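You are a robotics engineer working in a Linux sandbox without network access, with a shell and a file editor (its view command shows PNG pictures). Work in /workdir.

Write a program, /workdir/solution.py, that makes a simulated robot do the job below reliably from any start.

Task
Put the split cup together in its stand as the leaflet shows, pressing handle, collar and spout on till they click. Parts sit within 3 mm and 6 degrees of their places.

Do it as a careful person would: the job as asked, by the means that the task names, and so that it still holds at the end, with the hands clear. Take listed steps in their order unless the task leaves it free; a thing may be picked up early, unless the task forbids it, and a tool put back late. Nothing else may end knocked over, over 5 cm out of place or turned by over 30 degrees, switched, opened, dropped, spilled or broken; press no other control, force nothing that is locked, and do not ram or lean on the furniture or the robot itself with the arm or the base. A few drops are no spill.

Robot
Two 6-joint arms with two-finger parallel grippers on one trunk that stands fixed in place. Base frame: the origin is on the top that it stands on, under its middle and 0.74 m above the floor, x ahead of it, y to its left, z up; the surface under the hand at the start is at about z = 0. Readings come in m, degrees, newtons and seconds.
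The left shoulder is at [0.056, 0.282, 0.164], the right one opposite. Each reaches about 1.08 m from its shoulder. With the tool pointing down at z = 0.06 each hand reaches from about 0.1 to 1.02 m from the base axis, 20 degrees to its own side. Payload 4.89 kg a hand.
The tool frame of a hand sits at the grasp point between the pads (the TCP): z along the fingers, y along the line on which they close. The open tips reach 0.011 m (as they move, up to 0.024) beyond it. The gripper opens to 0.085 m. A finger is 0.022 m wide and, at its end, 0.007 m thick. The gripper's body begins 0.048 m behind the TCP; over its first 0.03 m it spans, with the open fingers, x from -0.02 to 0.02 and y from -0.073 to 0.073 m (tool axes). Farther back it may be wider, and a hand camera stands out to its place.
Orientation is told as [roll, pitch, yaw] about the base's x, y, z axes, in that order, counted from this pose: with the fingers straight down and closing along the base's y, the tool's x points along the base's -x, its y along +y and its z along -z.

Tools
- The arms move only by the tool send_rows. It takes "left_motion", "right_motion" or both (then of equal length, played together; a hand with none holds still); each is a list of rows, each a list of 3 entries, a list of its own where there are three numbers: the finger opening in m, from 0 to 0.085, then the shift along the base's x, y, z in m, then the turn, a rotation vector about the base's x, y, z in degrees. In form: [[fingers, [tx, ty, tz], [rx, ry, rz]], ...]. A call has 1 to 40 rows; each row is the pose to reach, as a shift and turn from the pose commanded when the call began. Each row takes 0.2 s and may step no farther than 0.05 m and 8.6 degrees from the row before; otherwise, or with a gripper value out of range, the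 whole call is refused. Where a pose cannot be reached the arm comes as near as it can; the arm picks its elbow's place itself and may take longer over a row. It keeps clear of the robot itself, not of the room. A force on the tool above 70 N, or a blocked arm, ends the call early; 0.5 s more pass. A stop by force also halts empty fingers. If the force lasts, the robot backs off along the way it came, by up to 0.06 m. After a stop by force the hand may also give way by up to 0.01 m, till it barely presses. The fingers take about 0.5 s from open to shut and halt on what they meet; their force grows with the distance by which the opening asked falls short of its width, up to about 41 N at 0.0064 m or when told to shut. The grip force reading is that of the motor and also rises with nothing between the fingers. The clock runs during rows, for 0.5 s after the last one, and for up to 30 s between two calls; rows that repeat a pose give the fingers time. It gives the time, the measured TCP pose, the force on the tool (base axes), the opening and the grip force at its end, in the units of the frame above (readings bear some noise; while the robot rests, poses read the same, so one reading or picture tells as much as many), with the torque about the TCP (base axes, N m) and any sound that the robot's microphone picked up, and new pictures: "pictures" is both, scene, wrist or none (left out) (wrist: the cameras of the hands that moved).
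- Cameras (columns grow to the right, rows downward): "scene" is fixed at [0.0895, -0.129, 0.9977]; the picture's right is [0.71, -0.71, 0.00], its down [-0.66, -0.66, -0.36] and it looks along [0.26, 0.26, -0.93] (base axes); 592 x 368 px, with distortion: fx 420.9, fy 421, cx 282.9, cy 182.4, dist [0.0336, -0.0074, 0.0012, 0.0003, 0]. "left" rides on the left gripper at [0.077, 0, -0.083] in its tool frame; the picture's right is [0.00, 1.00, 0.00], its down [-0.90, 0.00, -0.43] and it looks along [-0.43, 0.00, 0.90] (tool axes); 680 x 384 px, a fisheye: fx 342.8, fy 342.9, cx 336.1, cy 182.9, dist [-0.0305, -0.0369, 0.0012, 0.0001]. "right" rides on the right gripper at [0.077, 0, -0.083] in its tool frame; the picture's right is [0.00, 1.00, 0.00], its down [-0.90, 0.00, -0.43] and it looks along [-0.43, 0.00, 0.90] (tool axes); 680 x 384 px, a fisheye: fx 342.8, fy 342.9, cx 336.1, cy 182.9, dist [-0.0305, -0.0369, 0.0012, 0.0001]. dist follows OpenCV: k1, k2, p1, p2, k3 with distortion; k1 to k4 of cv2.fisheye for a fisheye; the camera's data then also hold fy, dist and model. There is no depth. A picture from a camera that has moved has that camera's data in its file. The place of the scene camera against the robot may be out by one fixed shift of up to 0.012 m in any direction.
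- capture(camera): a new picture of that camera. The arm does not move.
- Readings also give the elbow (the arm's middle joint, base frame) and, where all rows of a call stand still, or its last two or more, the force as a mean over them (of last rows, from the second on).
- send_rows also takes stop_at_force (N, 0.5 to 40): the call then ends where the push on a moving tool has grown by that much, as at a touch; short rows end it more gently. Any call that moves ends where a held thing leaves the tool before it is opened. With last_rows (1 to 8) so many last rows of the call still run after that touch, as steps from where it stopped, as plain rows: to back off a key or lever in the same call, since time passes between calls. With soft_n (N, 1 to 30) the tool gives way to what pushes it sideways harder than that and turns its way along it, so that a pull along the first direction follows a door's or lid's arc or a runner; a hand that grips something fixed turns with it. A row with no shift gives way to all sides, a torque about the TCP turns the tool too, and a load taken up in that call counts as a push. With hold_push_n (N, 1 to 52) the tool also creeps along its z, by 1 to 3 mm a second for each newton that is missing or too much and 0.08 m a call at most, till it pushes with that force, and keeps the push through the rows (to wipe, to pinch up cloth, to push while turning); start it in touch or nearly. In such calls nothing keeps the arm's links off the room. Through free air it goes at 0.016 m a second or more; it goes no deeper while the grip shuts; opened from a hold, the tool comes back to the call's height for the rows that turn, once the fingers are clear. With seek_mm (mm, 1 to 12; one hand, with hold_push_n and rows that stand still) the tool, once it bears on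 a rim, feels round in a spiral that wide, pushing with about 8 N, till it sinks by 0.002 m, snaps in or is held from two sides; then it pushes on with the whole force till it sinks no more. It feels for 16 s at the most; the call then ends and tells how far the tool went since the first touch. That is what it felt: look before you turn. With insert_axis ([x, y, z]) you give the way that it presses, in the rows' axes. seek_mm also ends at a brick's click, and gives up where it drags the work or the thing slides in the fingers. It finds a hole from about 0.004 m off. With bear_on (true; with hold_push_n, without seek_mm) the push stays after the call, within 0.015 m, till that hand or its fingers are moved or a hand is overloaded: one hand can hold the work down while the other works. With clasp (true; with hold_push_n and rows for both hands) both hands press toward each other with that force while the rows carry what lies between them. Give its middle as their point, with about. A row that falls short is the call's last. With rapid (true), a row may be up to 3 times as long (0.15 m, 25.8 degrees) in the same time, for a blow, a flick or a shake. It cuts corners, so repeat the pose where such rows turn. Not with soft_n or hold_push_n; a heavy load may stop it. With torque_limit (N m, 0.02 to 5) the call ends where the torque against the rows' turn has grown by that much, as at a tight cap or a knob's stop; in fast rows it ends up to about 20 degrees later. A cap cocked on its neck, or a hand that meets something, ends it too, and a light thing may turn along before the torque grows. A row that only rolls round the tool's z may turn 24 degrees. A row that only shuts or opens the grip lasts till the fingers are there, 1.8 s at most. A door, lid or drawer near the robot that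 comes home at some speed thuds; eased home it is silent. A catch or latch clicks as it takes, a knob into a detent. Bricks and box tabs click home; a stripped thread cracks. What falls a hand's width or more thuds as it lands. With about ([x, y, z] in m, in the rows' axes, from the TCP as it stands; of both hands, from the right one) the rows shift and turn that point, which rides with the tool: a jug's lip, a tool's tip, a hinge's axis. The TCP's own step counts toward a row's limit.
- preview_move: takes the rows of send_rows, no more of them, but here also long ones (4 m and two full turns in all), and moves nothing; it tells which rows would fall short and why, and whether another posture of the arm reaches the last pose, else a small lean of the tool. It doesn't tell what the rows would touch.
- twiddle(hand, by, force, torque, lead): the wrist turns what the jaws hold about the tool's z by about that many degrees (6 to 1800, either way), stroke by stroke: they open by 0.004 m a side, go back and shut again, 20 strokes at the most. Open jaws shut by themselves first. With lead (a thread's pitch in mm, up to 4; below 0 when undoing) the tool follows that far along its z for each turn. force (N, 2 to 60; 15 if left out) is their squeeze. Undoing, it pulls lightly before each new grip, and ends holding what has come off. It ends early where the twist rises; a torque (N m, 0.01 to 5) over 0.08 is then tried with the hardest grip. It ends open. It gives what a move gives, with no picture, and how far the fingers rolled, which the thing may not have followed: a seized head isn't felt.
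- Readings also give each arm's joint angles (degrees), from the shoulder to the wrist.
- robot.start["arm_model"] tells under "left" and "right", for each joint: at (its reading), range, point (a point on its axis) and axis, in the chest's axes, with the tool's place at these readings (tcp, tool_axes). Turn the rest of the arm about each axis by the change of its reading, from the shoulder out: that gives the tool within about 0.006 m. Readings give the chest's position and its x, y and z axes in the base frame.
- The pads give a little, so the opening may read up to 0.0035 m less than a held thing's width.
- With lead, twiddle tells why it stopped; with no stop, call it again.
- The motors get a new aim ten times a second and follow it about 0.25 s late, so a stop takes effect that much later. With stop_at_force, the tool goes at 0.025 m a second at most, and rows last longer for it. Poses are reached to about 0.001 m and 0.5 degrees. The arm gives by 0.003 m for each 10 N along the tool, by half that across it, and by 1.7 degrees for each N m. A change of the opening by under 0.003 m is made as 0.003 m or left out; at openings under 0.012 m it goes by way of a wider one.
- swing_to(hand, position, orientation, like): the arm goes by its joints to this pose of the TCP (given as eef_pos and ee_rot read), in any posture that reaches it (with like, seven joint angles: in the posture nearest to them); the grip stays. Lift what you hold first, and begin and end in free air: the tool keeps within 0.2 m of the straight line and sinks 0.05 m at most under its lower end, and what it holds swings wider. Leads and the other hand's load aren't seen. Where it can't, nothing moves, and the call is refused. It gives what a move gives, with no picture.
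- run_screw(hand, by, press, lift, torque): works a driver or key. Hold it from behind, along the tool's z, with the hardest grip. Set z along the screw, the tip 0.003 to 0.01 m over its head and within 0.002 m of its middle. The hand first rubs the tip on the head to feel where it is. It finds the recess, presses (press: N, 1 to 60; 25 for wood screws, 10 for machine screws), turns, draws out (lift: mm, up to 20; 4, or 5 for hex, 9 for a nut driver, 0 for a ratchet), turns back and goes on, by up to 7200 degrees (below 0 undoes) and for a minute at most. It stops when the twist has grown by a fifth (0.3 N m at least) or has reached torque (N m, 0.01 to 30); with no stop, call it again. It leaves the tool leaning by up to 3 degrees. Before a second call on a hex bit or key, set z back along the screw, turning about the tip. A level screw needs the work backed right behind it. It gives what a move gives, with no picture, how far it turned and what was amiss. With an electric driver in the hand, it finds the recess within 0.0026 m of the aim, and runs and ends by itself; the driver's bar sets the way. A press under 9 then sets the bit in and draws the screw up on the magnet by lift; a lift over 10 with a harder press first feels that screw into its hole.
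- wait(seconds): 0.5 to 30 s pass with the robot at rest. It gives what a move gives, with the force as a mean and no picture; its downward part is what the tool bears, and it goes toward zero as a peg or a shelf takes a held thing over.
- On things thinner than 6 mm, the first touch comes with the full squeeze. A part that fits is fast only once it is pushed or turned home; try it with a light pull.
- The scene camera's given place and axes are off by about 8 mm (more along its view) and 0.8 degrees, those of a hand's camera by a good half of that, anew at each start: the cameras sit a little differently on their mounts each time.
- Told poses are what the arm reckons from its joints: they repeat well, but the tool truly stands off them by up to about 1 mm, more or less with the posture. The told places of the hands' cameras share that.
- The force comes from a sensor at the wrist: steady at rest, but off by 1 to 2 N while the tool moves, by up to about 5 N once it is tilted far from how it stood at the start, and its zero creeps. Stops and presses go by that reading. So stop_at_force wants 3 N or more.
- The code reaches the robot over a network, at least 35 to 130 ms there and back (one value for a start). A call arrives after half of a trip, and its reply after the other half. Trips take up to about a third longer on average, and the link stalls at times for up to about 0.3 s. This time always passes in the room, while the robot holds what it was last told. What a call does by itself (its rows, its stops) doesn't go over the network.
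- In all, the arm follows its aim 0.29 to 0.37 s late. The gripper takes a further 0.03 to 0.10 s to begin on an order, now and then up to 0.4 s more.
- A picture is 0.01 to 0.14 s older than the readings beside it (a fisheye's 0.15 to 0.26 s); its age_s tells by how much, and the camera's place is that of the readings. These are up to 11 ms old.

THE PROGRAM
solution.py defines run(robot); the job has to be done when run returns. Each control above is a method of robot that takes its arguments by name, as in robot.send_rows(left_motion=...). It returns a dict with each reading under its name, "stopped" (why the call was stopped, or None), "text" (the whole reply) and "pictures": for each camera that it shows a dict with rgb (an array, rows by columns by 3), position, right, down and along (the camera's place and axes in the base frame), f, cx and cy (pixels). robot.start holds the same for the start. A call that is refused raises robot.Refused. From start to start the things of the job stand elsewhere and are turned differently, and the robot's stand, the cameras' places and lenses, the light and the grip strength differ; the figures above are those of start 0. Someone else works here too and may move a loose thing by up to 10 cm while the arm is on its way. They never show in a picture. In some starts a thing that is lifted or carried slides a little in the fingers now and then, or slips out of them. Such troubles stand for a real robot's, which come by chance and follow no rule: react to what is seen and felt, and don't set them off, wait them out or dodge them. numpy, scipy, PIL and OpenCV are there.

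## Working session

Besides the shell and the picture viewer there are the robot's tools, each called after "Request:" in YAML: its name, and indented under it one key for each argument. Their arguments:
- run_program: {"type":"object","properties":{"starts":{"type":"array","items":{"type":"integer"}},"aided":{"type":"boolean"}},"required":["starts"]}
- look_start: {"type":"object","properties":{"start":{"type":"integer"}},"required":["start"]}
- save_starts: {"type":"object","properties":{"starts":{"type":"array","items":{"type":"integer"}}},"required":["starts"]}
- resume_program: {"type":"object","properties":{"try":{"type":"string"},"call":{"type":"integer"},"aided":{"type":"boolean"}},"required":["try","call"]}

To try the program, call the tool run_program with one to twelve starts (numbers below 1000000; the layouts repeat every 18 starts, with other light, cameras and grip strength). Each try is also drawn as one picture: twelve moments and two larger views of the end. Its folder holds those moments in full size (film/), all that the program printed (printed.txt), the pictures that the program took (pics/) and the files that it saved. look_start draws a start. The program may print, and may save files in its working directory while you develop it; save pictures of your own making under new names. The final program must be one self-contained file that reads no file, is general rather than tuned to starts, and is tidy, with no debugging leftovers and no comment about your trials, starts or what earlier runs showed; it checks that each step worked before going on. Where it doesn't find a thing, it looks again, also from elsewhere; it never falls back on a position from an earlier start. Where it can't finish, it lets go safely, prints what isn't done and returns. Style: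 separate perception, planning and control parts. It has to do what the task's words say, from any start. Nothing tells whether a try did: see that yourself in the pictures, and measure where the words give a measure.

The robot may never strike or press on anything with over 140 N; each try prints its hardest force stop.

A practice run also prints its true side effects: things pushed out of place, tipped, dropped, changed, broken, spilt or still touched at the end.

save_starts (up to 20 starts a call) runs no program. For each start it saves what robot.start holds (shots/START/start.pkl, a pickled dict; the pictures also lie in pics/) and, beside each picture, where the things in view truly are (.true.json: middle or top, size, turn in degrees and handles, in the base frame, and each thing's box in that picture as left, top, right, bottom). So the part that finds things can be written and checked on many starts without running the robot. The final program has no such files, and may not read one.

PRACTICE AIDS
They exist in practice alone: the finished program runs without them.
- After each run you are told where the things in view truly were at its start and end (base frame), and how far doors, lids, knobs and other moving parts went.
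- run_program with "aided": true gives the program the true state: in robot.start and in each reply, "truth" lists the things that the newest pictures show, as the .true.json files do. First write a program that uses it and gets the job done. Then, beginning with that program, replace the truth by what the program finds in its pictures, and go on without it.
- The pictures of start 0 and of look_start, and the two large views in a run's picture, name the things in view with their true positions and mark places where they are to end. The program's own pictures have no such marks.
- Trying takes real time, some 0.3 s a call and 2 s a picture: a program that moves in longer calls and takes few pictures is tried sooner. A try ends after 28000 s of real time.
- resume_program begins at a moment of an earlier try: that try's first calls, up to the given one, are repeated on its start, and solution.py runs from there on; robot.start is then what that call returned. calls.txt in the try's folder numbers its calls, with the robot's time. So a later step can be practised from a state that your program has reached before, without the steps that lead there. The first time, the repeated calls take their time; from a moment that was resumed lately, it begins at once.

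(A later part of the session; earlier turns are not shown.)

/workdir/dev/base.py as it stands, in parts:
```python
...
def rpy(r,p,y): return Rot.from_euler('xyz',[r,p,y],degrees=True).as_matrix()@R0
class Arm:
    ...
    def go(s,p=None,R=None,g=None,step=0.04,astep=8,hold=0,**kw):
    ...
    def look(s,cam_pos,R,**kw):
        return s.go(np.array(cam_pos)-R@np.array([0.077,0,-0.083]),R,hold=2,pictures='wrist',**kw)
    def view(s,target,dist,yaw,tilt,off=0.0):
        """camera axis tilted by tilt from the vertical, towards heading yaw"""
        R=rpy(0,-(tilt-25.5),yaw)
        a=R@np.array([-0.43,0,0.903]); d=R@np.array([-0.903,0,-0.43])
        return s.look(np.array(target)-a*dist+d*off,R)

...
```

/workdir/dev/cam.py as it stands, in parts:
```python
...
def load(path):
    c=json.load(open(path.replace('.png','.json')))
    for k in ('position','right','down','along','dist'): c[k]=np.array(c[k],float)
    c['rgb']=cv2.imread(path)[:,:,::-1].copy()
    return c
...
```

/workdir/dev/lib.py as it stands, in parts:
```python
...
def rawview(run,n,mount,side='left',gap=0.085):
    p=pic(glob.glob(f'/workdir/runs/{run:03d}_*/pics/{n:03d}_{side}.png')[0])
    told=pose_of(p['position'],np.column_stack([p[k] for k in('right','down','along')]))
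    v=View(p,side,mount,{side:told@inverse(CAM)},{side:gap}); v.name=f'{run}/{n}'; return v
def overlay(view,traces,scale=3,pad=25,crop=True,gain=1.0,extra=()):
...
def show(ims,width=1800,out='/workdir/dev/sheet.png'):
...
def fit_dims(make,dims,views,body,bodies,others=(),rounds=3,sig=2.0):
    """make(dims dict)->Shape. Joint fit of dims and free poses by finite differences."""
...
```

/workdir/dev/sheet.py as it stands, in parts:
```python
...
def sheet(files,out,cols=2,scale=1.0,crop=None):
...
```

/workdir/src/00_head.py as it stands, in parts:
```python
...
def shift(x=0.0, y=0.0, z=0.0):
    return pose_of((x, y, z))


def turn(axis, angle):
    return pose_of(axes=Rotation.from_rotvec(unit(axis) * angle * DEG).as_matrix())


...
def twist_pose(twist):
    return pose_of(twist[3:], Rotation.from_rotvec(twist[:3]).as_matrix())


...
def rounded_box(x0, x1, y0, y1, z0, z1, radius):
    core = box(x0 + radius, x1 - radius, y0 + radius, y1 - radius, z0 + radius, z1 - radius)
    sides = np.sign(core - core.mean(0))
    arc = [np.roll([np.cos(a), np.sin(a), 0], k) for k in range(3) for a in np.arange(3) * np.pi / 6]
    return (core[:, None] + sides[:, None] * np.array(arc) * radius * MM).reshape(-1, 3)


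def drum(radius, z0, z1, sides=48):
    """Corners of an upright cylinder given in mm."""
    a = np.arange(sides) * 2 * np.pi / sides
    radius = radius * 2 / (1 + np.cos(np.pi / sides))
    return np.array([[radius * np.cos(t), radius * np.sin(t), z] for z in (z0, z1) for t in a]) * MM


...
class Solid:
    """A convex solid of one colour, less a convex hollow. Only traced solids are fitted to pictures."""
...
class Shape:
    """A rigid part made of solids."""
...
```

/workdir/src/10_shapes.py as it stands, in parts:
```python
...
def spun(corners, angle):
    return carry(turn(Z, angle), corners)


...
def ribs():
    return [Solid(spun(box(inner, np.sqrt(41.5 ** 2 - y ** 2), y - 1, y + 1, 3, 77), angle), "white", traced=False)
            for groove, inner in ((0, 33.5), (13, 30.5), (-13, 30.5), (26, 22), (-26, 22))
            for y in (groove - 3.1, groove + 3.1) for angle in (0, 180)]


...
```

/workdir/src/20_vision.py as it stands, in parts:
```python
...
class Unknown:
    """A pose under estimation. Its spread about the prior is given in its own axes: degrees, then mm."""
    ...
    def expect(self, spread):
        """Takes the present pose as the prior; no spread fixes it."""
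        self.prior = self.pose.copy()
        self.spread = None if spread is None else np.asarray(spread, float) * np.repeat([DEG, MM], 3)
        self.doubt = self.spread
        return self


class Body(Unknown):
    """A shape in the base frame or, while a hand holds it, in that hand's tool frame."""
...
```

View /workdir/dev/sheet.png

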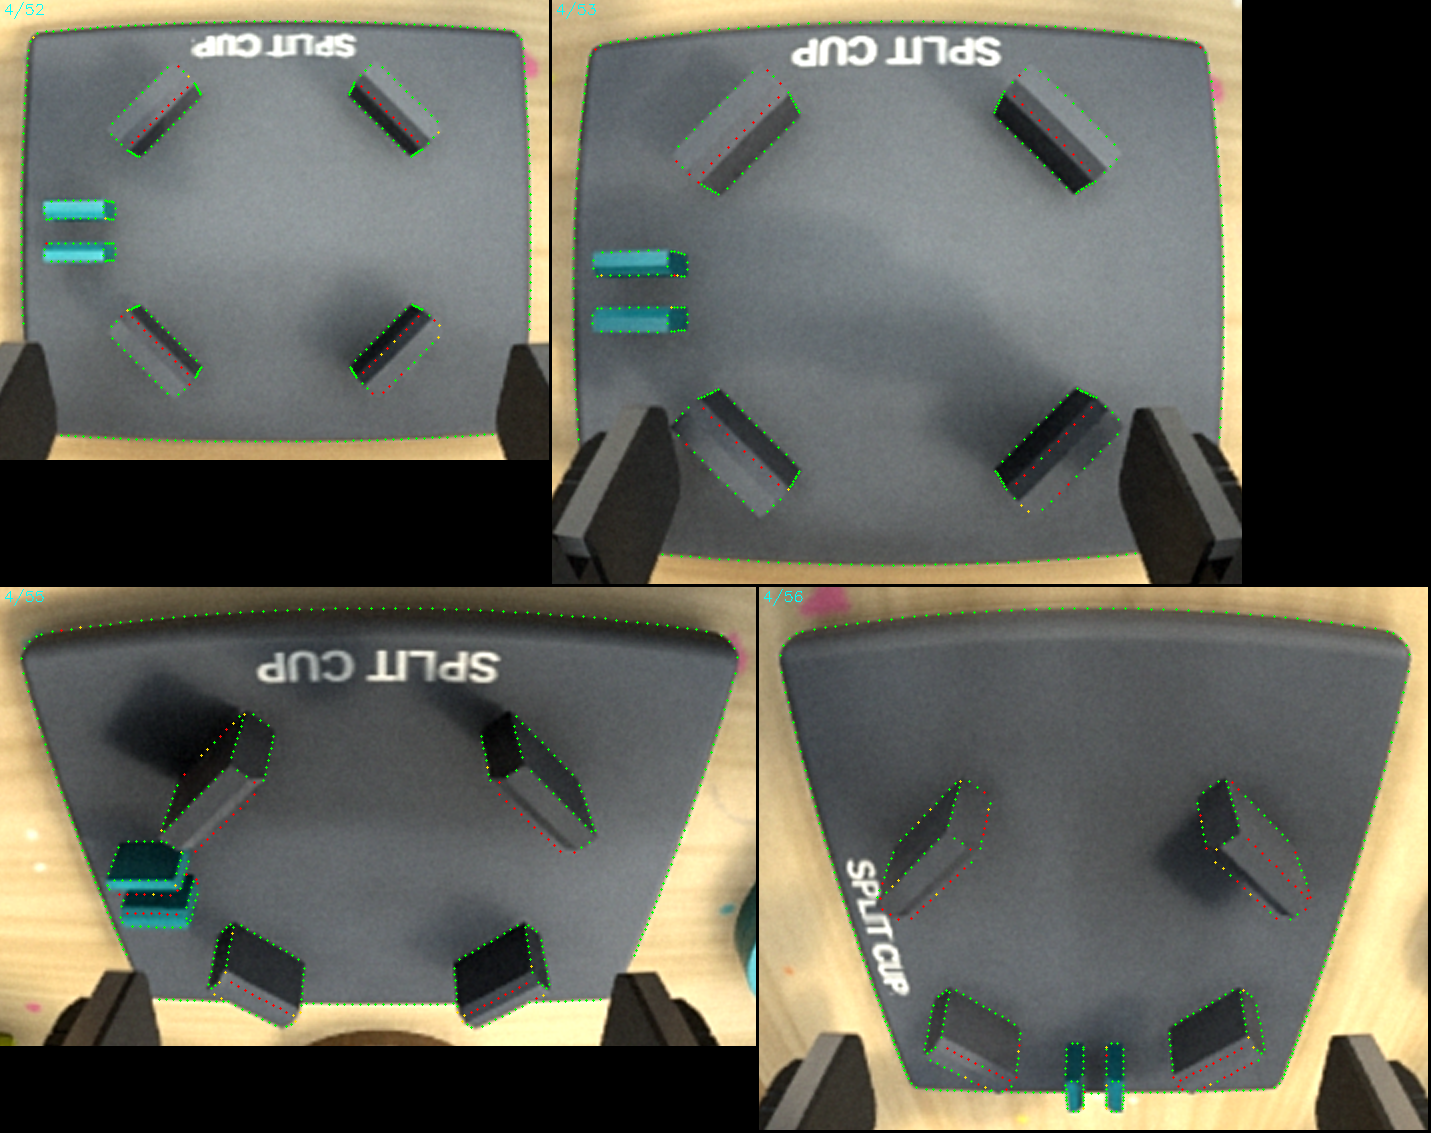

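```bash
cd /workdir; cat > dev/d2.py <<'E'
exec(open('/workdir/dev/lib.py').read())
mount=Unknown(twist_pose(np.load('dev/mount_left.npy')))
def V(*l):
    vs=[rawview(r,n,mount) for r,n in l]
    for v in vs: v.sway.expect([0.05]*3+[0.3]*3)
    return vs
ims=[]
vs=V((3,3),(3,5),(3,6),(3,11),(3,13),(3,17),(3,18),(3,7),(3,27),(3,30),(3,36),(3,37))
b=Body('cup',shift(0.215,0.282,0.009)@turn(Z,-74),[0.2,0.2,2,3,3,0.3])
def mk(d): return Shape(Solid(drum(d['R'],0,d['H']),'white',drum(d['r'],3,d['H'])),
  Solid(box(d['a0'],d['a1'],-d['aw'],d['aw'],d['az0'],d['az1']),'white',box(d['h0'],d['h1'],-d['hw'],d['hw'],36,d['az1'])),
  Solid(box(-d['b1'],-d['b0'],-d['bw'],d['bw'],d['bz0'],d['bz1']),'white',box(-d['g1'],-d['g0'],-d['gw'],d['gw'],36,d['bz1'])),
  *[Solid(spun(box(42, 50, -4, 4, 36, 60), a), "white", traced=False) for a in (0, 180)],
  Solid(box(42,d['k1'],-d['kw'],d['kw'],d['kz'],d['az0']),'teal'),*ribs())
tr=fit_dims(mk,dict(R=43,r=40,H=80,a0=48.5,a1=64,aw=10,az0=36,az1=62,h0=51,h1=61.5,hw=7,b0=49,b1=64,bw=8,bz0=36,bz1=62,g0=51.5,g1=61.5,gw=5,k1=63,kw=3,kz=6),vs,b,[b],rounds=6)
ims+=[overlay(v,tr,3,6) for v in (vs[1],vs[4],vs[6],vs[9])]
vs=V((4,45),(3,3),(3,5),(3,6),(3,13),(3,17),(3,18),(3,19))
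b=Body('handle',shift(0.229,0.434,0.018)@turn(Z,81)@turn(X,90)@shift(-0.0205,0,-0.006),[2,2,2,3,0.3,3])
def mk(d): return Shape(Solid(rounded_box(d['x0'],d['x1'],-d['w'],d['w'],24,d['z1'],d['r']),'teal'),Solid(rounded_box(d['p0'],d['p1'],-d['pw'],d['pw'],d['pz'],d['pt'],d['pr']),'teal'),
  Solid(box(-d['gx'],d['gx'],-d['gy'],d['gy'],d['gz'],24),'teal'))
tr=fit_dims(mk,dict(x0=-11,x1=52,w=9,z1=34,r=2,p0=37,p1=52,pw=9,pz=-22,pt=25,pr=3.5,gx=5,gy=7,gz=0),vs,b,[b],rounds=5)
ims+=[overlay(v,tr,3,6) for v in (vs[0],vs[4])]
vs=V((4,48),(4,49),(3,30),(3,32),(3,11),(3,22),(3,41),(3,36),(4,53))
b=Body('collar',shift(0.372,0.228,0.009),[0.2,0.2,0.01,3,3,0.3])
def mk(d): return Shape(Solid(drum(d['R'],d['z'],d['H']),'teal',drum(d['r'],d['z'],d['H'])),Solid(drum(d['S'],0,d['z']),'teal',drum(43.5,0,d['z'])))
tr=fit_dims(mk,dict(R=48,r=35,z=10,H=16,S=47.5),vs,b,[b],rounds=4)
ims+=[overlay(v,tr,2,6) for v in (vs[1],)]
vs=V((4,24),(4,27),(4,31),(4,34),(3,22),(3,23),(3,25),(3,27))
b=Body('spout',shift(0.448,0.36,0.041)@turn(Z,-90),[1,1,2,3,3,0.3])
hold=Body('h',b.pose,shape=Shape(Solid(box(-7.5,7.5,-7.5,7.5,-32,24),'wood',traced=False)))
def tro(d,back,tip,floor): return np.array([[x,s*h,z] for x,h,zs in ((d['x0'],back,(floor,d['t0'])),(d['x1'],tip,(floor+d['rise'],d['t1']))) for s in (-1,1) for z in zs])*MM
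def mk(d): return Shape(Solid(tro(d,d['b'],d['t'],d['f']),'teal',tro(d,d['b']-d['wall'],d['t']-d['wall'],d['f']+d['ft'])),Solid(box(-7,d['sx'],-d['sy'],d['sy'],d['sz'],56),'teal'))
tr=fit_dims(mk,dict(x0=14,x1=-34,t0=65,t1=70,rise=5,b=18.5,t=9.3,f=52,wall=2.5,ft=3,sx=7,sy=7.5,sz=24),vs,b,[b],[hold],rounds=6)
ims+=[overlay(v,tr,2,6) for v in vs[:4]]
vs=V((4,59),(4,61),(3,41),(3,43),(3,38),(3,22),(3,11))
b=Body('lid',shift(0.483,0.06,0.010),[0.3,0.3,0.01,3,3,0.3])
def mk(d): return Shape(Solid(drum(d['R'],d['z0'],d['z1']),'white'),Solid(drum(d['s'],d['z1'],d['z2'],20),'grey'),Solid(drum(d['k'],d['z2'],d['z3'],24),'grey'))
tr=fit_dims(mk,dict(R=39,z0=6,z1=9,s=7.5,z2=25,k=10,z3=32),vs,b,[b],rounds=5)
ims+=[overlay(v,tr,2,6) for v in vs[1:2]]
show(ims)
E
python3 dev/d2.py
```

```text
cup [216.12 281.58 9.29] rpy [ -0.07  -0.06 -73.76] support 0.87
   R=43.36(0.03), r=39.86(0.03), H=79.38(0.17), a0=47.96(0.16), a1=63.91(0.10), aw=9.90(0.07), az0=31.37(0.30), az1=59.51(0.22), h0=50.55(0.34), h1=62.15(0.15), hw=8.11(0.12), b0=47.97(0.13), b1=63.85(0.09), bw=7.92(0.08), bz0=31.39(0.39), bz1=59.54(0.24), g0=51.33(0.16), g1=62.10(0.12), gw=6.09(0.12), k1=63.01(0.20), kw=3.01(0.17), kz=0.53(0.40)
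handle [220.74 414.41 17.93] rpy [89.7   0.21 80.47] support 0.91
   x0=-10.93(0.28), x1=52.11(0.30), w=9.01(0.45), z1=34.04(0.25), r=2.22(0.70), p0=37.19(0.22), p1=51.67(0.16), pw=8.53(0.30), pz=-21.73(0.26), pt=24.54(0.46), pr=3.53(0.41), gx=4.57(0.08), gy=6.30(0.23), gz=0.50(0.23)
collar [373.04 227.71 9.00] rpy [-0.08  0.02  0.  ] support 0.86
   R=47.80(0.04), r=34.39(0.04), z=7.39(0.26), H=15.51(0.24), S=47.79(0.13)
spout [449.24 360.16 41.02] rpy [  0.1   -0.14 -90.12] support 0.87
   x0=14.68(0.26), x1=-33.10(0.30), t0=65.61(0.33), t1=69.62(0.42), rise=4.10(0.44), b=18.93(0.06), t=9.00(0.06), f=52.54(0.34), wall=3.01(0.06), ft=3.00(0.14), sx=7.12(0.29), sy=7.85(0.11), sz=24.29(0.68)
lid [483.87 59.45 10.07] rpy [-0.06 -0.05  0.  ] support 0.97
   R=39.13(0.03), z0=9.78(0.30), z1=9.79(0.30), s=8.80(0.13), z2=24.44(0.45), k=11.72(0.07), z3=30.99(0.34)
```

View /workdir/dev/sheet.png

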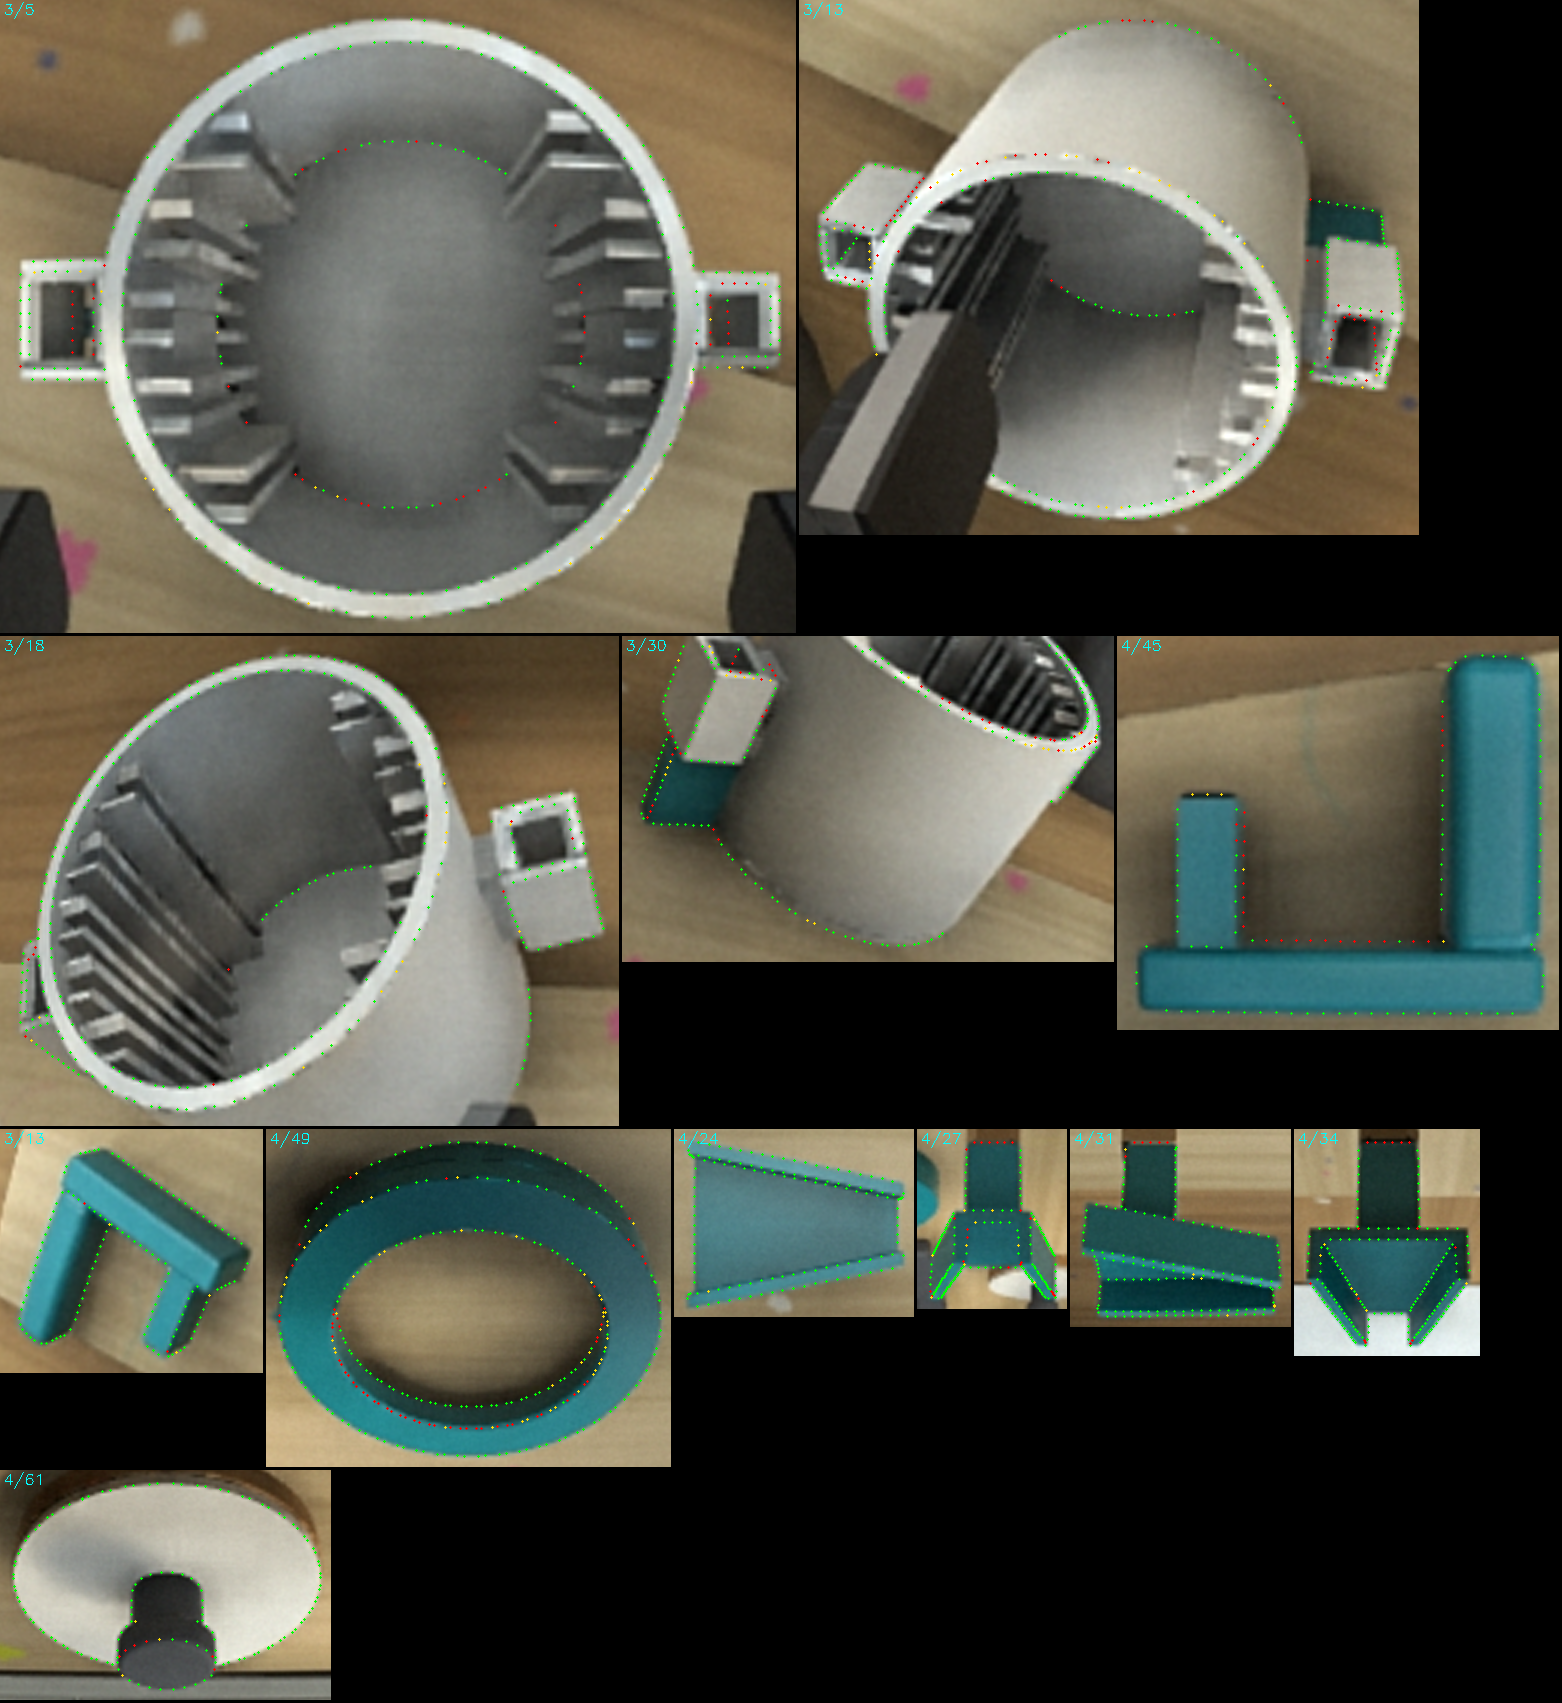

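```bash
cd /workdir
cat dev/base.py > solution.py; cat >> solution.py <<'E'
def run(robot):
    log=[]
    L=Arm(robot,'left'); Rr=Arm(robot,'right')
    T={t['name']:t for t in robot.start['truth']}
    d=np.array(T['cup spout']['centre']); st=np.array([d[0]-0.105,d[1]-0.31,0.023])
    def keep(r,name):
        log.append((name,{k:v for k,v in r.items()}))
    keep(robot.start,'start')
    keep(L.look([0.33,0.24,0.43],rpy(0,25.5,0)),'over1')
    keep(L.view(T['split cup']['centre'],0.26,0,-15),'cup')
    keep(L.view(T['cup handle']['centre'],0.28,-20,-25),'handle')
    keep(L.view(st,0.24,0,0),'stand')
    keep(L.view(st+[0.12,0,0],0.22,0,15),'lid')
    L.go([0.45,0.27,0.25],rpy(0,0,0),pictures='none')
    keep(Rr.look([0.33,-0.17,0.40],rpy(0,25.5,0)),'over2')
    keep(Rr.view(st+[0.02,-0.2,0.03],0.22,0,20),'div')
    r=robot.capture(camera='right'); print(r['text'],list(r))
    pickle.dump(log,open('log.pkl','wb'))
E
```

```text
(no output)
```

Request:
run_program:
  starts: [19,20,21,22,24,25,26,28,29,31,33,35]
  aided: true

```text
start 19: the program ran to its end; ended at 16 s after 9 calls; force stops 0; side effects: none; picture: runs/005_start19/film.png
truly, at the start (base frame, m): split cup middle [0.223, 0.222, 0.049], turned -158.0 degrees; long divider middle [0.284, -0.14, 0.047], turned -90.0 degrees; medium divider middle [0.374, -0.14, 0.047], turned -90.0 degrees; medium divider middle [0.464, -0.14, 0.047], turned -90.0 degrees; short divider middle [0.329, -0.27, 0.047], turned -90.0 degrees; short divider middle [0.419, -0.27, 0.047], turned -90.0 degrees; dust lid middle [0.483, 0.06, 0.026], turned -90.0 degrees; cup handle middle [0.22, 0.344, 0.018], turned -79.0 degrees; cup collar middle [0.405, 0.262, 0.017], turned -29.0 degrees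; cup spout middle [0.448, 0.37, 0.076], turned -90.0 degrees; split cup leaflet middle [0.652, 0.06, 0.133], turned -90.0 degrees; split cup board middle [0.373, 0.06, 0.033], turned -90.0 degrees; cup stand middle [0.343, 0.06, 0.026], turned -90.0 degrees
truly, at the end (base frame, m): split cup middle [0.223, 0.222, 0.049], turned -158.0 degrees; long divider middle [0.284, -0.14, 0.047], turned -90.0 degrees; medium divider middle [0.374, -0.14, 0.047], turned -90.0 degrees; medium divider middle [0.464, -0.14, 0.047], turned -90.0 degrees; short divider middle [0.329, -0.27, 0.047], turned -90.0 degrees; short divider middle [0.419, -0.27, 0.047], turned -90.0 degrees; dust lid middle [0.483, 0.06, 0.026], turned -90.0 degrees; cup handle middle [0.22, 0.344, 0.018], turned -79.0 degrees; cup collar middle [0.405, 0.262, 0.017], turned -29.0 degrees; cup spout middle [0.448, 0.37, 0.076], turned -90.0 degrees; cup stand middle [0.343, 0.06, 0.026], turned -90.0 degrees; split cup board middle [0.373, 0.06, 0.033], turned -90.0 degrees; split cup leaflet middle [0.652, 0.06, 0.133], turned -90.0 degrees
taken ['stopped', 'text', 'taken', 'truth', 'pictures']

start 20: the program ran to its end; ended at 18 s after 9 calls; force stops 0; side effects: none; picture: runs/005_start20/film.png
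truly, at the start (base frame, m): split cup middle [0.177, 0.181, 0.046], turned -38.0 degrees; long divider middle [0.284, -0.19, 0.047], turned -90.0 degrees; medium divider middle [0.374, -0.19, 0.047], turned -90.0 degrees; medium divider middle [0.464, -0.19, 0.047], turned -90.0 degrees; short divider middle [0.329, -0.32, 0.047], turned -90.0 degrees; short divider middle [0.419, -0.32, 0.047], turned -90.0 degrees; dust lid middle [0.483, 0.01, 0.026], turned -90.0 degrees; cup handle middle [0.234, 0.351, 0.018], turned 23.0 degrees; cup collar middle [0.406, 0.157, 0.017], turned -86.0 degrees; cup spout middle [0.448, 0.32, 0.076], turned -90.0 degrees; split cup leaflet middle [0.651, -0.003, 0.133], turned -90.0 degrees; split cup board middle [0.373, 0.01, 0.033], turned -90.0 degrees; cup stand middle [0.343, 0.01, 0.026], turned -90.0 degrees
truly, at the end (base frame, m): split cup middle [0.177, 0.181, 0.046], turned -38.0 degrees; long divider middle [0.284, -0.19, 0.047], turned -90.0 degrees; medium divider middle [0.374, -0.19, 0.047], turned -90.0 degrees; medium divider middle [0.464, -0.19, 0.047], turned -90.0 degrees; short divider middle [0.329, -0.32, 0.047], turned -90.0 degrees; short divider middle [0.419, -0.32, 0.047], turned -90.0 degrees; dust lid middle [0.483, 0.01, 0.026], turned -90.0 degrees; cup handle middle [0.234, 0.351, 0.018], turned 23.0 degrees; cup collar middle [0.406, 0.157, 0.017], turned -86.0 degrees; cup spout middle [0.448, 0.32, 0.076], turned -90.0 degrees; cup stand middle [0.343, 0.01, 0.026], turned -90.0 degrees; split cup board middle [0.373, 0.01, 0.033], turned -90.0 degrees; split cup leaflet middle [0.651, -0.003, 0.133], turned -90.0 degrees
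taken ['stopped', 'text', 'taken', 'truth', 'pictures']

start 21: the program ran to its end; ended at 18 s after 9 calls; force stops 0; side effects: none; picture: runs/005_start21/film.png
truly, at the start (base frame, m): split cup middle [0.183, 0.215, 0.046], turned 29.0 degrees; long divider middle [0.284, -0.19, 0.047], turned -90.0 degrees; medium divider middle [0.374, -0.19, 0.047], turned -90.0 degrees; medium divider middle [0.464, -0.19, 0.047], turned -90.0 degrees; short divider middle [0.329, -0.32, 0.047], turned -90.0 degrees; short divider middle [0.419, -0.32, 0.047], turned -90.0 degrees; dust lid middle [0.483, 0.01, 0.026], turned -90.0 degrees; cup handle middle [0.306, 0.395, 0.018], turned 77.0 degrees; cup collar middle [0.427, 0.214, 0.017], turned 50.0 degrees; cup spout middle [0.448, 0.32, 0.076], turned -90.0 degrees; split cup leaflet middle [0.652, 0.042, 0.133], turned -90.0 degrees; split cup board middle [0.373, 0.01, 0.033], turned -90.0 degrees; cup stand middle [0.343, 0.01, 0.026], turned -90.0 degrees
truly, at the end (base frame, m): split cup middle [0.183, 0.215, 0.046], turned 29.0 degrees; long divider middle [0.284, -0.19, 0.047], turned -90.0 degrees; medium divider middle [0.374, -0.19, 0.047], turned -90.0 degrees; medium divider middle [0.464, -0.19, 0.047], turned -90.0 degrees; short divider middle [0.329, -0.32, 0.047], turned -90.0 degrees; short divider middle [0.419, -0.32, 0.047], turned -90.0 degrees; dust lid middle [0.483, 0.01, 0.026], turned -90.0 degrees; cup handle middle [0.306, 0.395, 0.018], turned 77.0 degrees; cup collar middle [0.427, 0.214, 0.017], turned 50.0 degrees; cup spout middle [0.448, 0.32, 0.076], turned -90.0 degrees; cup stand middle [0.343, 0.01, 0.026], turned -90.0 degrees; split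 cup board middle [0.373, 0.01, 0.033], turned -90.0 degrees; split cup leaflet middle [0.652, 0.042, 0.133], turned -90.0 degrees
taken ['stopped', 'text', 'taken', 'truth', 'pictures']

start 22: the program ran to its end; ended at 16 s after 9 calls; force stops 0; side effects: none; picture: runs/005_start22/film.png
truly, at the start (base frame, m): split cup middle [0.199, 0.219, 0.049], turned 171.0 degrees; long divider middle [0.234, -0.14, 0.047], turned -90.0 degrees; medium divider middle [0.324, -0.14, 0.047], turned -90.0 degrees; medium divider middle [0.414, -0.14, 0.047], turned -90.0 degrees; short divider middle [0.279, -0.27, 0.047], turned -90.0 degrees; short divider middle [0.369, -0.27, 0.047], turned -90.0 degrees; dust lid middle [0.433, 0.06, 0.026], turned -90.0 degrees; cup handle middle [0.225, 0.311, 0.018], turned 3.0 degrees; cup collar middle [0.414, 0.266, 0.017], turned -9.0 degrees; cup spout middle [0.398, 0.37, 0.076], turned -90.0 degrees; split cup leaflet middle [0.6, 0.072, 0.133], turned -90.0 degrees; split cup board middle [0.323, 0.06, 0.033], turned -90.0 degrees; cup stand middle [0.293, 0.06, 0.026], turned -90.0 degrees
truly, at the end (base frame, m): split cup middle [0.199, 0.219, 0.049], turned 171.0 degrees; long divider middle [0.234, -0.14, 0.047], turned -90.0 degrees; medium divider middle [0.324, -0.14, 0.047], turned -90.0 degrees; medium divider middle [0.414, -0.14, 0.047], turned -90.0 degrees; short divider middle [0.279, -0.27, 0.047], turned -90.0 degrees; short divider middle [0.369, -0.27, 0.047], turned -90.0 degrees; dust lid middle [0.433, 0.06, 0.026], turned -90.0 degrees; cup handle middle [0.225, 0.311, 0.018], turned 3.0 degrees; cup collar middle [0.414, 0.266, 0.017], turned -9.0 degrees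; cup spout middle [0.398, 0.37, 0.076], turned -90.0 degrees; cup stand middle [0.293, 0.06, 0.026], turned -90.0 degrees; split cup board middle [0.323, 0.06, 0.033], turned -90.0 degrees; split cup leaflet middle [0.6, 0.072, 0.133], turned -90.0 degrees
taken ['stopped', 'text', 'taken', 'truth', 'pictures']

start 24: the program ran to its end; ended at 17 s after 9 calls; force stops 0; side effects: none; picture: runs/005_start24/film.png
truly, at the start (base frame, m): split cup middle [0.253, 0.259, 0.049], turned 177.0 degrees; long divider middle [0.284, -0.14, 0.047], turned -90.0 degrees; medium divider middle [0.374, -0.14, 0.047], turned -90.0 degrees; medium divider middle [0.464, -0.14, 0.047], turned -90.0 degrees; short divider middle [0.329, -0.27, 0.047], turned -90.0 degrees; short divider middle [0.419, -0.27, 0.047], turned -90.0 degrees; dust lid middle [0.483, 0.06, 0.026], turned -90.0 degrees; cup handle middle [0.195, 0.149, 0.018], turned 51.0 degrees; cup collar middle [0.433, 0.272, 0.017], turned 150.0 degrees; cup spout middle [0.448, 0.37, 0.076], turned -90.0 degrees; split cup leaflet middle [0.648, 0.06, 0.133], turned -90.0 degrees
truly, at the end (base frame, m): split cup middle [0.253, 0.259, 0.049], turned 177.0 degrees; long divider middle [0.284, -0.14, 0.047], turned -90.0 degrees; medium divider middle [0.374, -0.14, 0.047], turned -90.0 degrees; medium divider middle [0.464, -0.14, 0.047], turned -90.0 degrees; short divider middle [0.329, -0.27, 0.047], turned -90.0 degrees; short divider middle [0.419, -0.27, 0.047], turned -90.0 degrees; dust lid middle [0.483, 0.06, 0.026], turned -90.0 degrees; cup handle middle [0.195, 0.149, 0.018], turned 51.0 degrees; cup collar middle [0.433, 0.272, 0.017], turned 150.0 degrees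; cup spout middle [0.448, 0.37, 0.076], turned -90.0 degrees; cup stand middle [0.343, 0.06, 0.026], turned -90.0 degrees; split cup board middle [0.373, 0.06, 0.033], turned -90.0 degrees; split cup leaflet middle [0.648, 0.06, 0.133], turned -90.0 degrees
taken ['stopped', 'text', 'taken', 'truth', 'pictures']

start 25: the program ran to its end; ended at 18 s after 9 calls; force stops 0; side effects: none; picture: runs/005_start25/film.png
truly, at the start (base frame, m): split cup middle [0.178, 0.159, 0.049], turned -101.0 degrees; long divider middle [0.235, -0.24, 0.047], turned -90.0 degrees; medium divider middle [0.325, -0.24, 0.047], turned -90.0 degrees; medium divider middle [0.415, -0.24, 0.047], turned -90.0 degrees; short divider middle [0.28, -0.37, 0.047], turned -90.0 degrees; short divider middle [0.37, -0.37, 0.047], turned -90.0 degrees; dust lid middle [0.437, -0.14, 0.025], turned 94.0 degrees; cup handle middle [0.286, 0.215, 0.018], turned 161.0 degrees; cup collar middle [0.41, 0.135, 0.017], turned 100.0 degrees; cup spout middle [0.398, 0.27, 0.076], turned -90.0 degrees; split cup leaflet middle [0.598, -0.04, 0.133], turned -90.0 degrees; split cup board middle [0.323, -0.04, 0.033], turned -90.0 degrees; cup stand middle [0.293, -0.04, 0.026], turned -90.0 degrees
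truly, at the end (base frame, m): split cup middle [0.178, 0.159, 0.049], turned -101.0 degrees; long divider middle [0.235, -0.24, 0.047], turned -90.0 degrees; medium divider middle [0.325, -0.24, 0.047], turned -90.0 degrees; medium divider middle [0.415, -0.24, 0.047], turned -90.0 degrees; short divider middle [0.28, -0.37, 0.047], turned -90.0 degrees; short divider middle [0.37, -0.37, 0.047], turned -90.0 degrees; dust lid middle [0.437, -0.14, 0.025], turned 94.0 degrees; cup handle middle [0.286, 0.215, 0.018], turned 161.0 degrees; cup collar middle [0.41, 0.135, 0.017], turned 100.0 degrees; cup spout middle [0.398, 0.27, 0.076], turned -90.0 degrees; cup stand middle [0.293, -0.04, 0.026], turned -90.0 degrees; split cup board middle [0.323, -0.04, 0.033], turned -90.0 degrees; split cup leaflet middle [0.598, -0.04, 0.133], turned -90.0 degrees
taken ['stopped', 'text', 'taken', 'truth', 'pictures']

start 26: the program ran to its end; ended at 18 s after 9 calls; force stops 0; side effects: none; picture: runs/005_start26/film.png
truly, at the start (base frame, m): split cup middle [0.304, 0.463, 0.049], turned -170.0 degrees; long divider middle [0.284, -0.14, 0.047], turned -90.0 degrees; medium divider middle [0.374, -0.14, 0.047], turned -90.0 degrees; medium divider middle [0.464, -0.14, 0.047], turned -90.0 degrees; short divider middle [0.33, -0.27, 0.047], turned -90.0 degrees; short divider middle [0.42, -0.27, 0.047], turned -90.0 degrees; dust lid middle [0.483, 0.06, 0.026], turned -90.0 degrees; cup handle middle [0.216, 0.216, 0.017], turned -90.0 degrees; cup collar middle [0.435, 0.221, 0.017], turned -16.0 degrees; cup spout middle [0.448, 0.37, 0.076], turned -90.0 degrees; split cup leaflet middle [0.648, 0.06, 0.133], turned -90.0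 degrees; split cup board middle [0.373, 0.06, 0.033], turned -90.0 degrees; cup stand middle [0.343, 0.06, 0.026], turned -90.0 degrees
truly, at the end (base frame, m): split cup middle [0.304, 0.463, 0.049], turned -170.0 degrees; long divider middle [0.284, -0.14, 0.047], turned -90.0 degrees; medium divider middle [0.374, -0.14, 0.047], turned -90.0 degrees; medium divider middle [0.464, -0.14, 0.047], turned -90.0 degrees; short divider middle [0.33, -0.27, 0.047], turned -90.0 degrees; short divider middle [0.42, -0.27, 0.047], turned -90.0 degrees; dust lid middle [0.483, 0.06, 0.026], turned -90.0 degrees; cup handle middle [0.216, 0.216, 0.017], turned -90.0 degrees; cup collar middle [0.435, 0.221, 0.017], turned -16.0 degrees; cup spout middle [0.448, 0.37, 0.076], turned -90.0 degrees; cup stand middle [0.343, 0.06, 0.026], turned -90.0 degrees; split cup board middle [0.373, 0.06, 0.033], turned -90.0 degrees; split cup leaflet middle [0.648, 0.06, 0.133], turned -90.0 degrees
taken ['stopped', 'text', 'taken', 'truth', 'pictures']

start 28: the program ran to its end; ended at 17 s after 9 calls; force stops 0; side effects: none; picture: runs/005_start28/film.png
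truly, at the start (base frame, m): split cup middle [0.267, 0.305, 0.049], turned 168.0 degrees; long divider middle [0.285, -0.19, 0.047], turned -90.0 degrees; medium divider middle [0.375, -0.19, 0.047], turned -90.0 degrees; medium divider middle [0.465, -0.19, 0.047], turned -90.0 degrees; short divider middle [0.33, -0.32, 0.047], turned -90.0 degrees; short divider middle [0.42, -0.32, 0.047], turned -90.0 degrees; dust lid middle [0.483, 0.01, 0.026], turned -90.0 degrees; cup handle middle [0.18, 0.218, 0.015], turned 168.0 degrees; cup collar middle [0.475, 0.23, 0.017], turned -16.0 degrees; cup spout middle [0.448, 0.32, 0.076], turned -90.0 degrees; split cup leaflet middle [0.648, 0.01, 0.133], turned -90.0 degrees; split cup board middle [0.373, 0.01, 0.033], turned -90.0 degrees; cup stand middle [0.343, 0.01, 0.026], turned -90.0 degrees
truly, at the end (base frame, m): split cup middle [0.267, 0.305, 0.049], turned 168.0 degrees; long divider middle [0.285, -0.19, 0.047], turned -90.0 degrees; medium divider middle [0.375, -0.19, 0.047], turned -90.0 degrees; medium divider middle [0.465, -0.19, 0.047], turned -90.0 degrees; short divider middle [0.33, -0.32, 0.047], turned -90.0 degrees; short divider middle [0.42, -0.32, 0.047], turned -90.0 degrees; dust lid middle [0.483, 0.01, 0.026], turned -90.0 degrees; cup handle middle [0.18, 0.218, 0.015], turned 168.0 degrees; cup collar middle [0.475, 0.23, 0.017], turned -16.0 degrees; cup spout middle [0.448, 0.32, 0.076], turned -90.0 degrees; cup stand middle [0.343, 0.01, 0.026], turned -90.0 degrees; split cup board middle [0.373, 0.01, 0.033], turned -90.0 degrees; split cup leaflet middle [0.648, 0.01, 0.133], turned -90.0 degrees
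taken ['stopped', 'text', 'taken', 'truth', 'pictures']

start 29: the program ran to its end; ended at 17 s after 9 calls; force stops 0; side effects: none; picture: runs/005_start29/film.png
truly, at the start (base frame, m): split cup middle [0.281, 0.31, 0.049], turned -93.0 degrees; long divider middle [0.234, -0.14, 0.047], turned -90.0 degrees; medium divider middle [0.324, -0.14, 0.047], turned -90.0 degrees; medium divider middle [0.414, -0.14, 0.047], turned -90.0 degrees; short divider middle [0.279, -0.27, 0.047], turned -90.0 degrees; short divider middle [0.369, -0.27, 0.047], turned -90.0 degrees; dust lid middle [0.441, -0.035, 0.025], turned 179.0 degrees; cup handle middle [0.169, 0.286, 0.018], turned 80.0 degrees; cup collar middle [0.408, 0.266, 0.017], turned 17.0 degrees; cup spout middle [0.398, 0.37, 0.076], turned -90.0 degrees; split cup leaflet middle [0.598, 0.06, 0.133], turned -90.0 degrees; split cup board middle [0.323, 0.06, 0.033], turned -90.0 degrees; cup stand middle [0.293, 0.06, 0.026], turned -90.0 degrees
truly, at the end (base frame, m): split cup middle [0.281, 0.31, 0.049], turned -93.0 degrees; long divider middle [0.234, -0.14, 0.047], turned -90.0 degrees; medium divider middle [0.324, -0.14, 0.047], turned -90.0 degrees; medium divider middle [0.414, -0.14, 0.047], turned -90.0 degrees; short divider middle [0.279, -0.27, 0.047], turned -90.0 degrees; short divider middle [0.369, -0.27, 0.047], turned -90.0 degrees; dust lid middle [0.441, -0.035, 0.025], turned 179.0 degrees; cup handle middle [0.169, 0.286, 0.018], turned 80.0 degrees; cup collar middle [0.408, 0.266, 0.017], turned 17.0 degrees; cup spout middle [0.398, 0.37, 0.076], turned -90.0 degrees; cup stand middle [0.293, 0.06, 0.026], turned -90.0 degrees;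 split cup board middle [0.323, 0.06, 0.033], turned -90.0 degrees; split cup leaflet middle [0.598, 0.06, 0.133], turned -90.0 degrees
taken ['stopped', 'text', 'taken', 'truth', 'pictures']

start 31: the program ran to its end; ended at 17 s after 9 calls; force stops 0; side effects: none; picture: runs/005_start31/film.png
truly, at the start (base frame, m): split cup middle [0.134, 0.21, 0.046], turned 101.0 degrees; long divider middle [0.234, -0.14, 0.047], turned -90.0 degrees; medium divider middle [0.324, -0.14, 0.047], turned -90.0 degrees; medium divider middle [0.414, -0.14, 0.047], turned -90.0 degrees; short divider middle [0.279, -0.27, 0.047], turned -90.0 degrees; short divider middle [0.369, -0.27, 0.047], turned -90.0 degrees; dust lid middle [0.433, 0.06, 0.026], turned -90.0 degrees; cup handle middle [0.188, 0.429, 0.018], turned -26.0 degrees; cup collar middle [0.328, 0.226, 0.017], turned 132.0 degrees; cup spout middle [0.398, 0.37, 0.076], turned -90.0 degrees; split cup leaflet middle [0.598, 0.06, 0.133], turned -90.0 degrees; split cup board middle [0.323, 0.06, 0.033], turned -90.0 degrees; cup stand middle [0.293, 0.06, 0.026], turned -90.0 degrees
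truly, at the end (base frame, m): split cup middle [0.134, 0.21, 0.046], turned 101.0 degrees; long divider middle [0.234, -0.14, 0.047], turned -90.0 degrees; medium divider middle [0.324, -0.14, 0.047], turned -90.0 degrees; medium divider middle [0.414, -0.14, 0.047], turned -90.0 degrees; short divider middle [0.279, -0.27, 0.047], turned -90.0 degrees; short divider middle [0.369, -0.27, 0.047], turned -90.0 degrees; dust lid middle [0.433, 0.06, 0.026], turned -90.0 degrees; cup handle middle [0.188, 0.429, 0.018], turned -26.0 degrees; cup collar middle [0.328, 0.226, 0.017], turned 132.0 degrees; cup spout middle [0.398, 0.37, 0.076], turned -90.0 degrees; cup stand middle [0.293, 0.06, 0.026], turned -90.0 degrees; split cup board middle [0.323, 0.06, 0.033], turned -90.0 degrees; split cup leaflet middle [0.598, 0.06, 0.133], turned -90.0 degrees
taken ['stopped', 'text', 'taken', 'truth', 'pictures']

start 33: the program ran to its end; ended at 17 s after 9 calls; force stops 0; side effects: none; picture: runs/005_start33/film.png
truly, at the start (base frame, m): split cup middle [0.208, 0.261, 0.049], turned 10.0 degrees; long divider middle [0.234, -0.14, 0.047], turned -90.0 degrees; medium divider middle [0.324, -0.14, 0.047], turned -90.0 degrees; medium divider middle [0.414, -0.14, 0.047], turned -90.0 degrees; short divider middle [0.279, -0.27, 0.047], turned -90.0 degrees; short divider middle [0.369, -0.27, 0.047], turned -90.0 degrees; dust lid middle [0.433, 0.06, 0.026], turned -90.0 degrees; cup handle middle [0.167, 0.376, 0.018], turned -4.0 degrees; cup collar middle [0.413, 0.271, 0.017], turned -154.0 degrees; cup spout middle [0.398, 0.37, 0.076], turned -90.0 degrees; split cup leaflet middle [0.598, 0.06, 0.133], turned -90.0 degrees
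truly, at the end (base frame, m): split cup middle [0.208, 0.261, 0.049], turned 10.0 degrees; long divider middle [0.234, -0.14, 0.047], turned -90.0 degrees; medium divider middle [0.324, -0.14, 0.047], turned -90.0 degrees; medium divider middle [0.414, -0.14, 0.047], turned -90.0 degrees; short divider middle [0.279, -0.27, 0.047], turned -90.0 degrees; short divider middle [0.369, -0.27, 0.047], turned -90.0 degrees; dust lid middle [0.433, 0.06, 0.026], turned -90.0 degrees; cup handle middle [0.167, 0.376, 0.018], turned -4.0 degrees; cup collar middle [0.413, 0.271, 0.017], turned -154.0 degrees; cup spout middle [0.398, 0.37, 0.076], turned -90.0 degrees; cup stand middle [0.293, 0.06, 0.026], turned -90.0 degrees; split cup board middle [0.323, 0.06, 0.033], turned -90.0 degrees; split cup leaflet middle [0.598, 0.06, 0.133], turned -90.0 degrees
taken ['stopped', 'text', 'taken', 'truth', 'pictures']

start 35: the program ran to its end; ended at 19 s after 9 calls; force stops 0; side effects: none; picture: runs/005_start35/film.png
truly, at the start (base frame, m): split cup middle [0.215, 0.181, 0.049], turned -141.0 degrees; long divider middle [0.284, -0.19, 0.047], turned -90.0 degrees; medium divider middle [0.374, -0.19, 0.047], turned -90.0 degrees; medium divider middle [0.464, -0.19, 0.047], turned -90.0 degrees; short divider middle [0.329, -0.32, 0.047], turned -90.0 degrees; short divider middle [0.419, -0.32, 0.047], turned -90.0 degrees; dust lid middle [0.483, 0.01, 0.026], turned -90.0 degrees; cup handle middle [0.288, 0.298, 0.018], turned 32.0 degrees; cup collar middle [0.456, 0.217, 0.017], turned 39.0 degrees; cup spout middle [0.448, 0.32, 0.076], turned -90.0 degrees; split cup leaflet middle [0.65, -0.054, 0.133], turned -90.0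 degrees; split cup board middle [0.373, 0.01, 0.033], turned -90.0 degrees; cup stand middle [0.343, 0.01, 0.026], turned -90.0 degrees
truly, at the end (base frame, m): split cup middle [0.215, 0.181, 0.049], turned -141.0 degrees; long divider middle [0.284, -0.19, 0.047], turned -90.0 degrees; medium divider middle [0.374, -0.19, 0.047], turned -90.0 degrees; medium divider middle [0.464, -0.19, 0.047], turned -90.0 degrees; short divider middle [0.329, -0.32, 0.047], turned -90.0 degrees; short divider middle [0.419, -0.32, 0.047], turned -90.0 degrees; dust lid middle [0.483, 0.01, 0.026], turned -90.0 degrees; cup handle middle [0.288, 0.298, 0.018], turned 32.0 degrees; cup collar middle [0.456, 0.217, 0.017], turned 39.0 degrees; cup spout middle [0.448, 0.32, 0.076], turned -90.0 degrees; cup stand middle [0.343, 0.01, 0.026], turned -90.0 degrees; split cup board middle [0.373, 0.01, 0.033], turned -90.0 degrees; split cup leaflet middle [0.65, -0.054, 0.133], turned -90.0 degrees
taken ['stopped', 'text', 'taken', 'truth', 'pictures']
```

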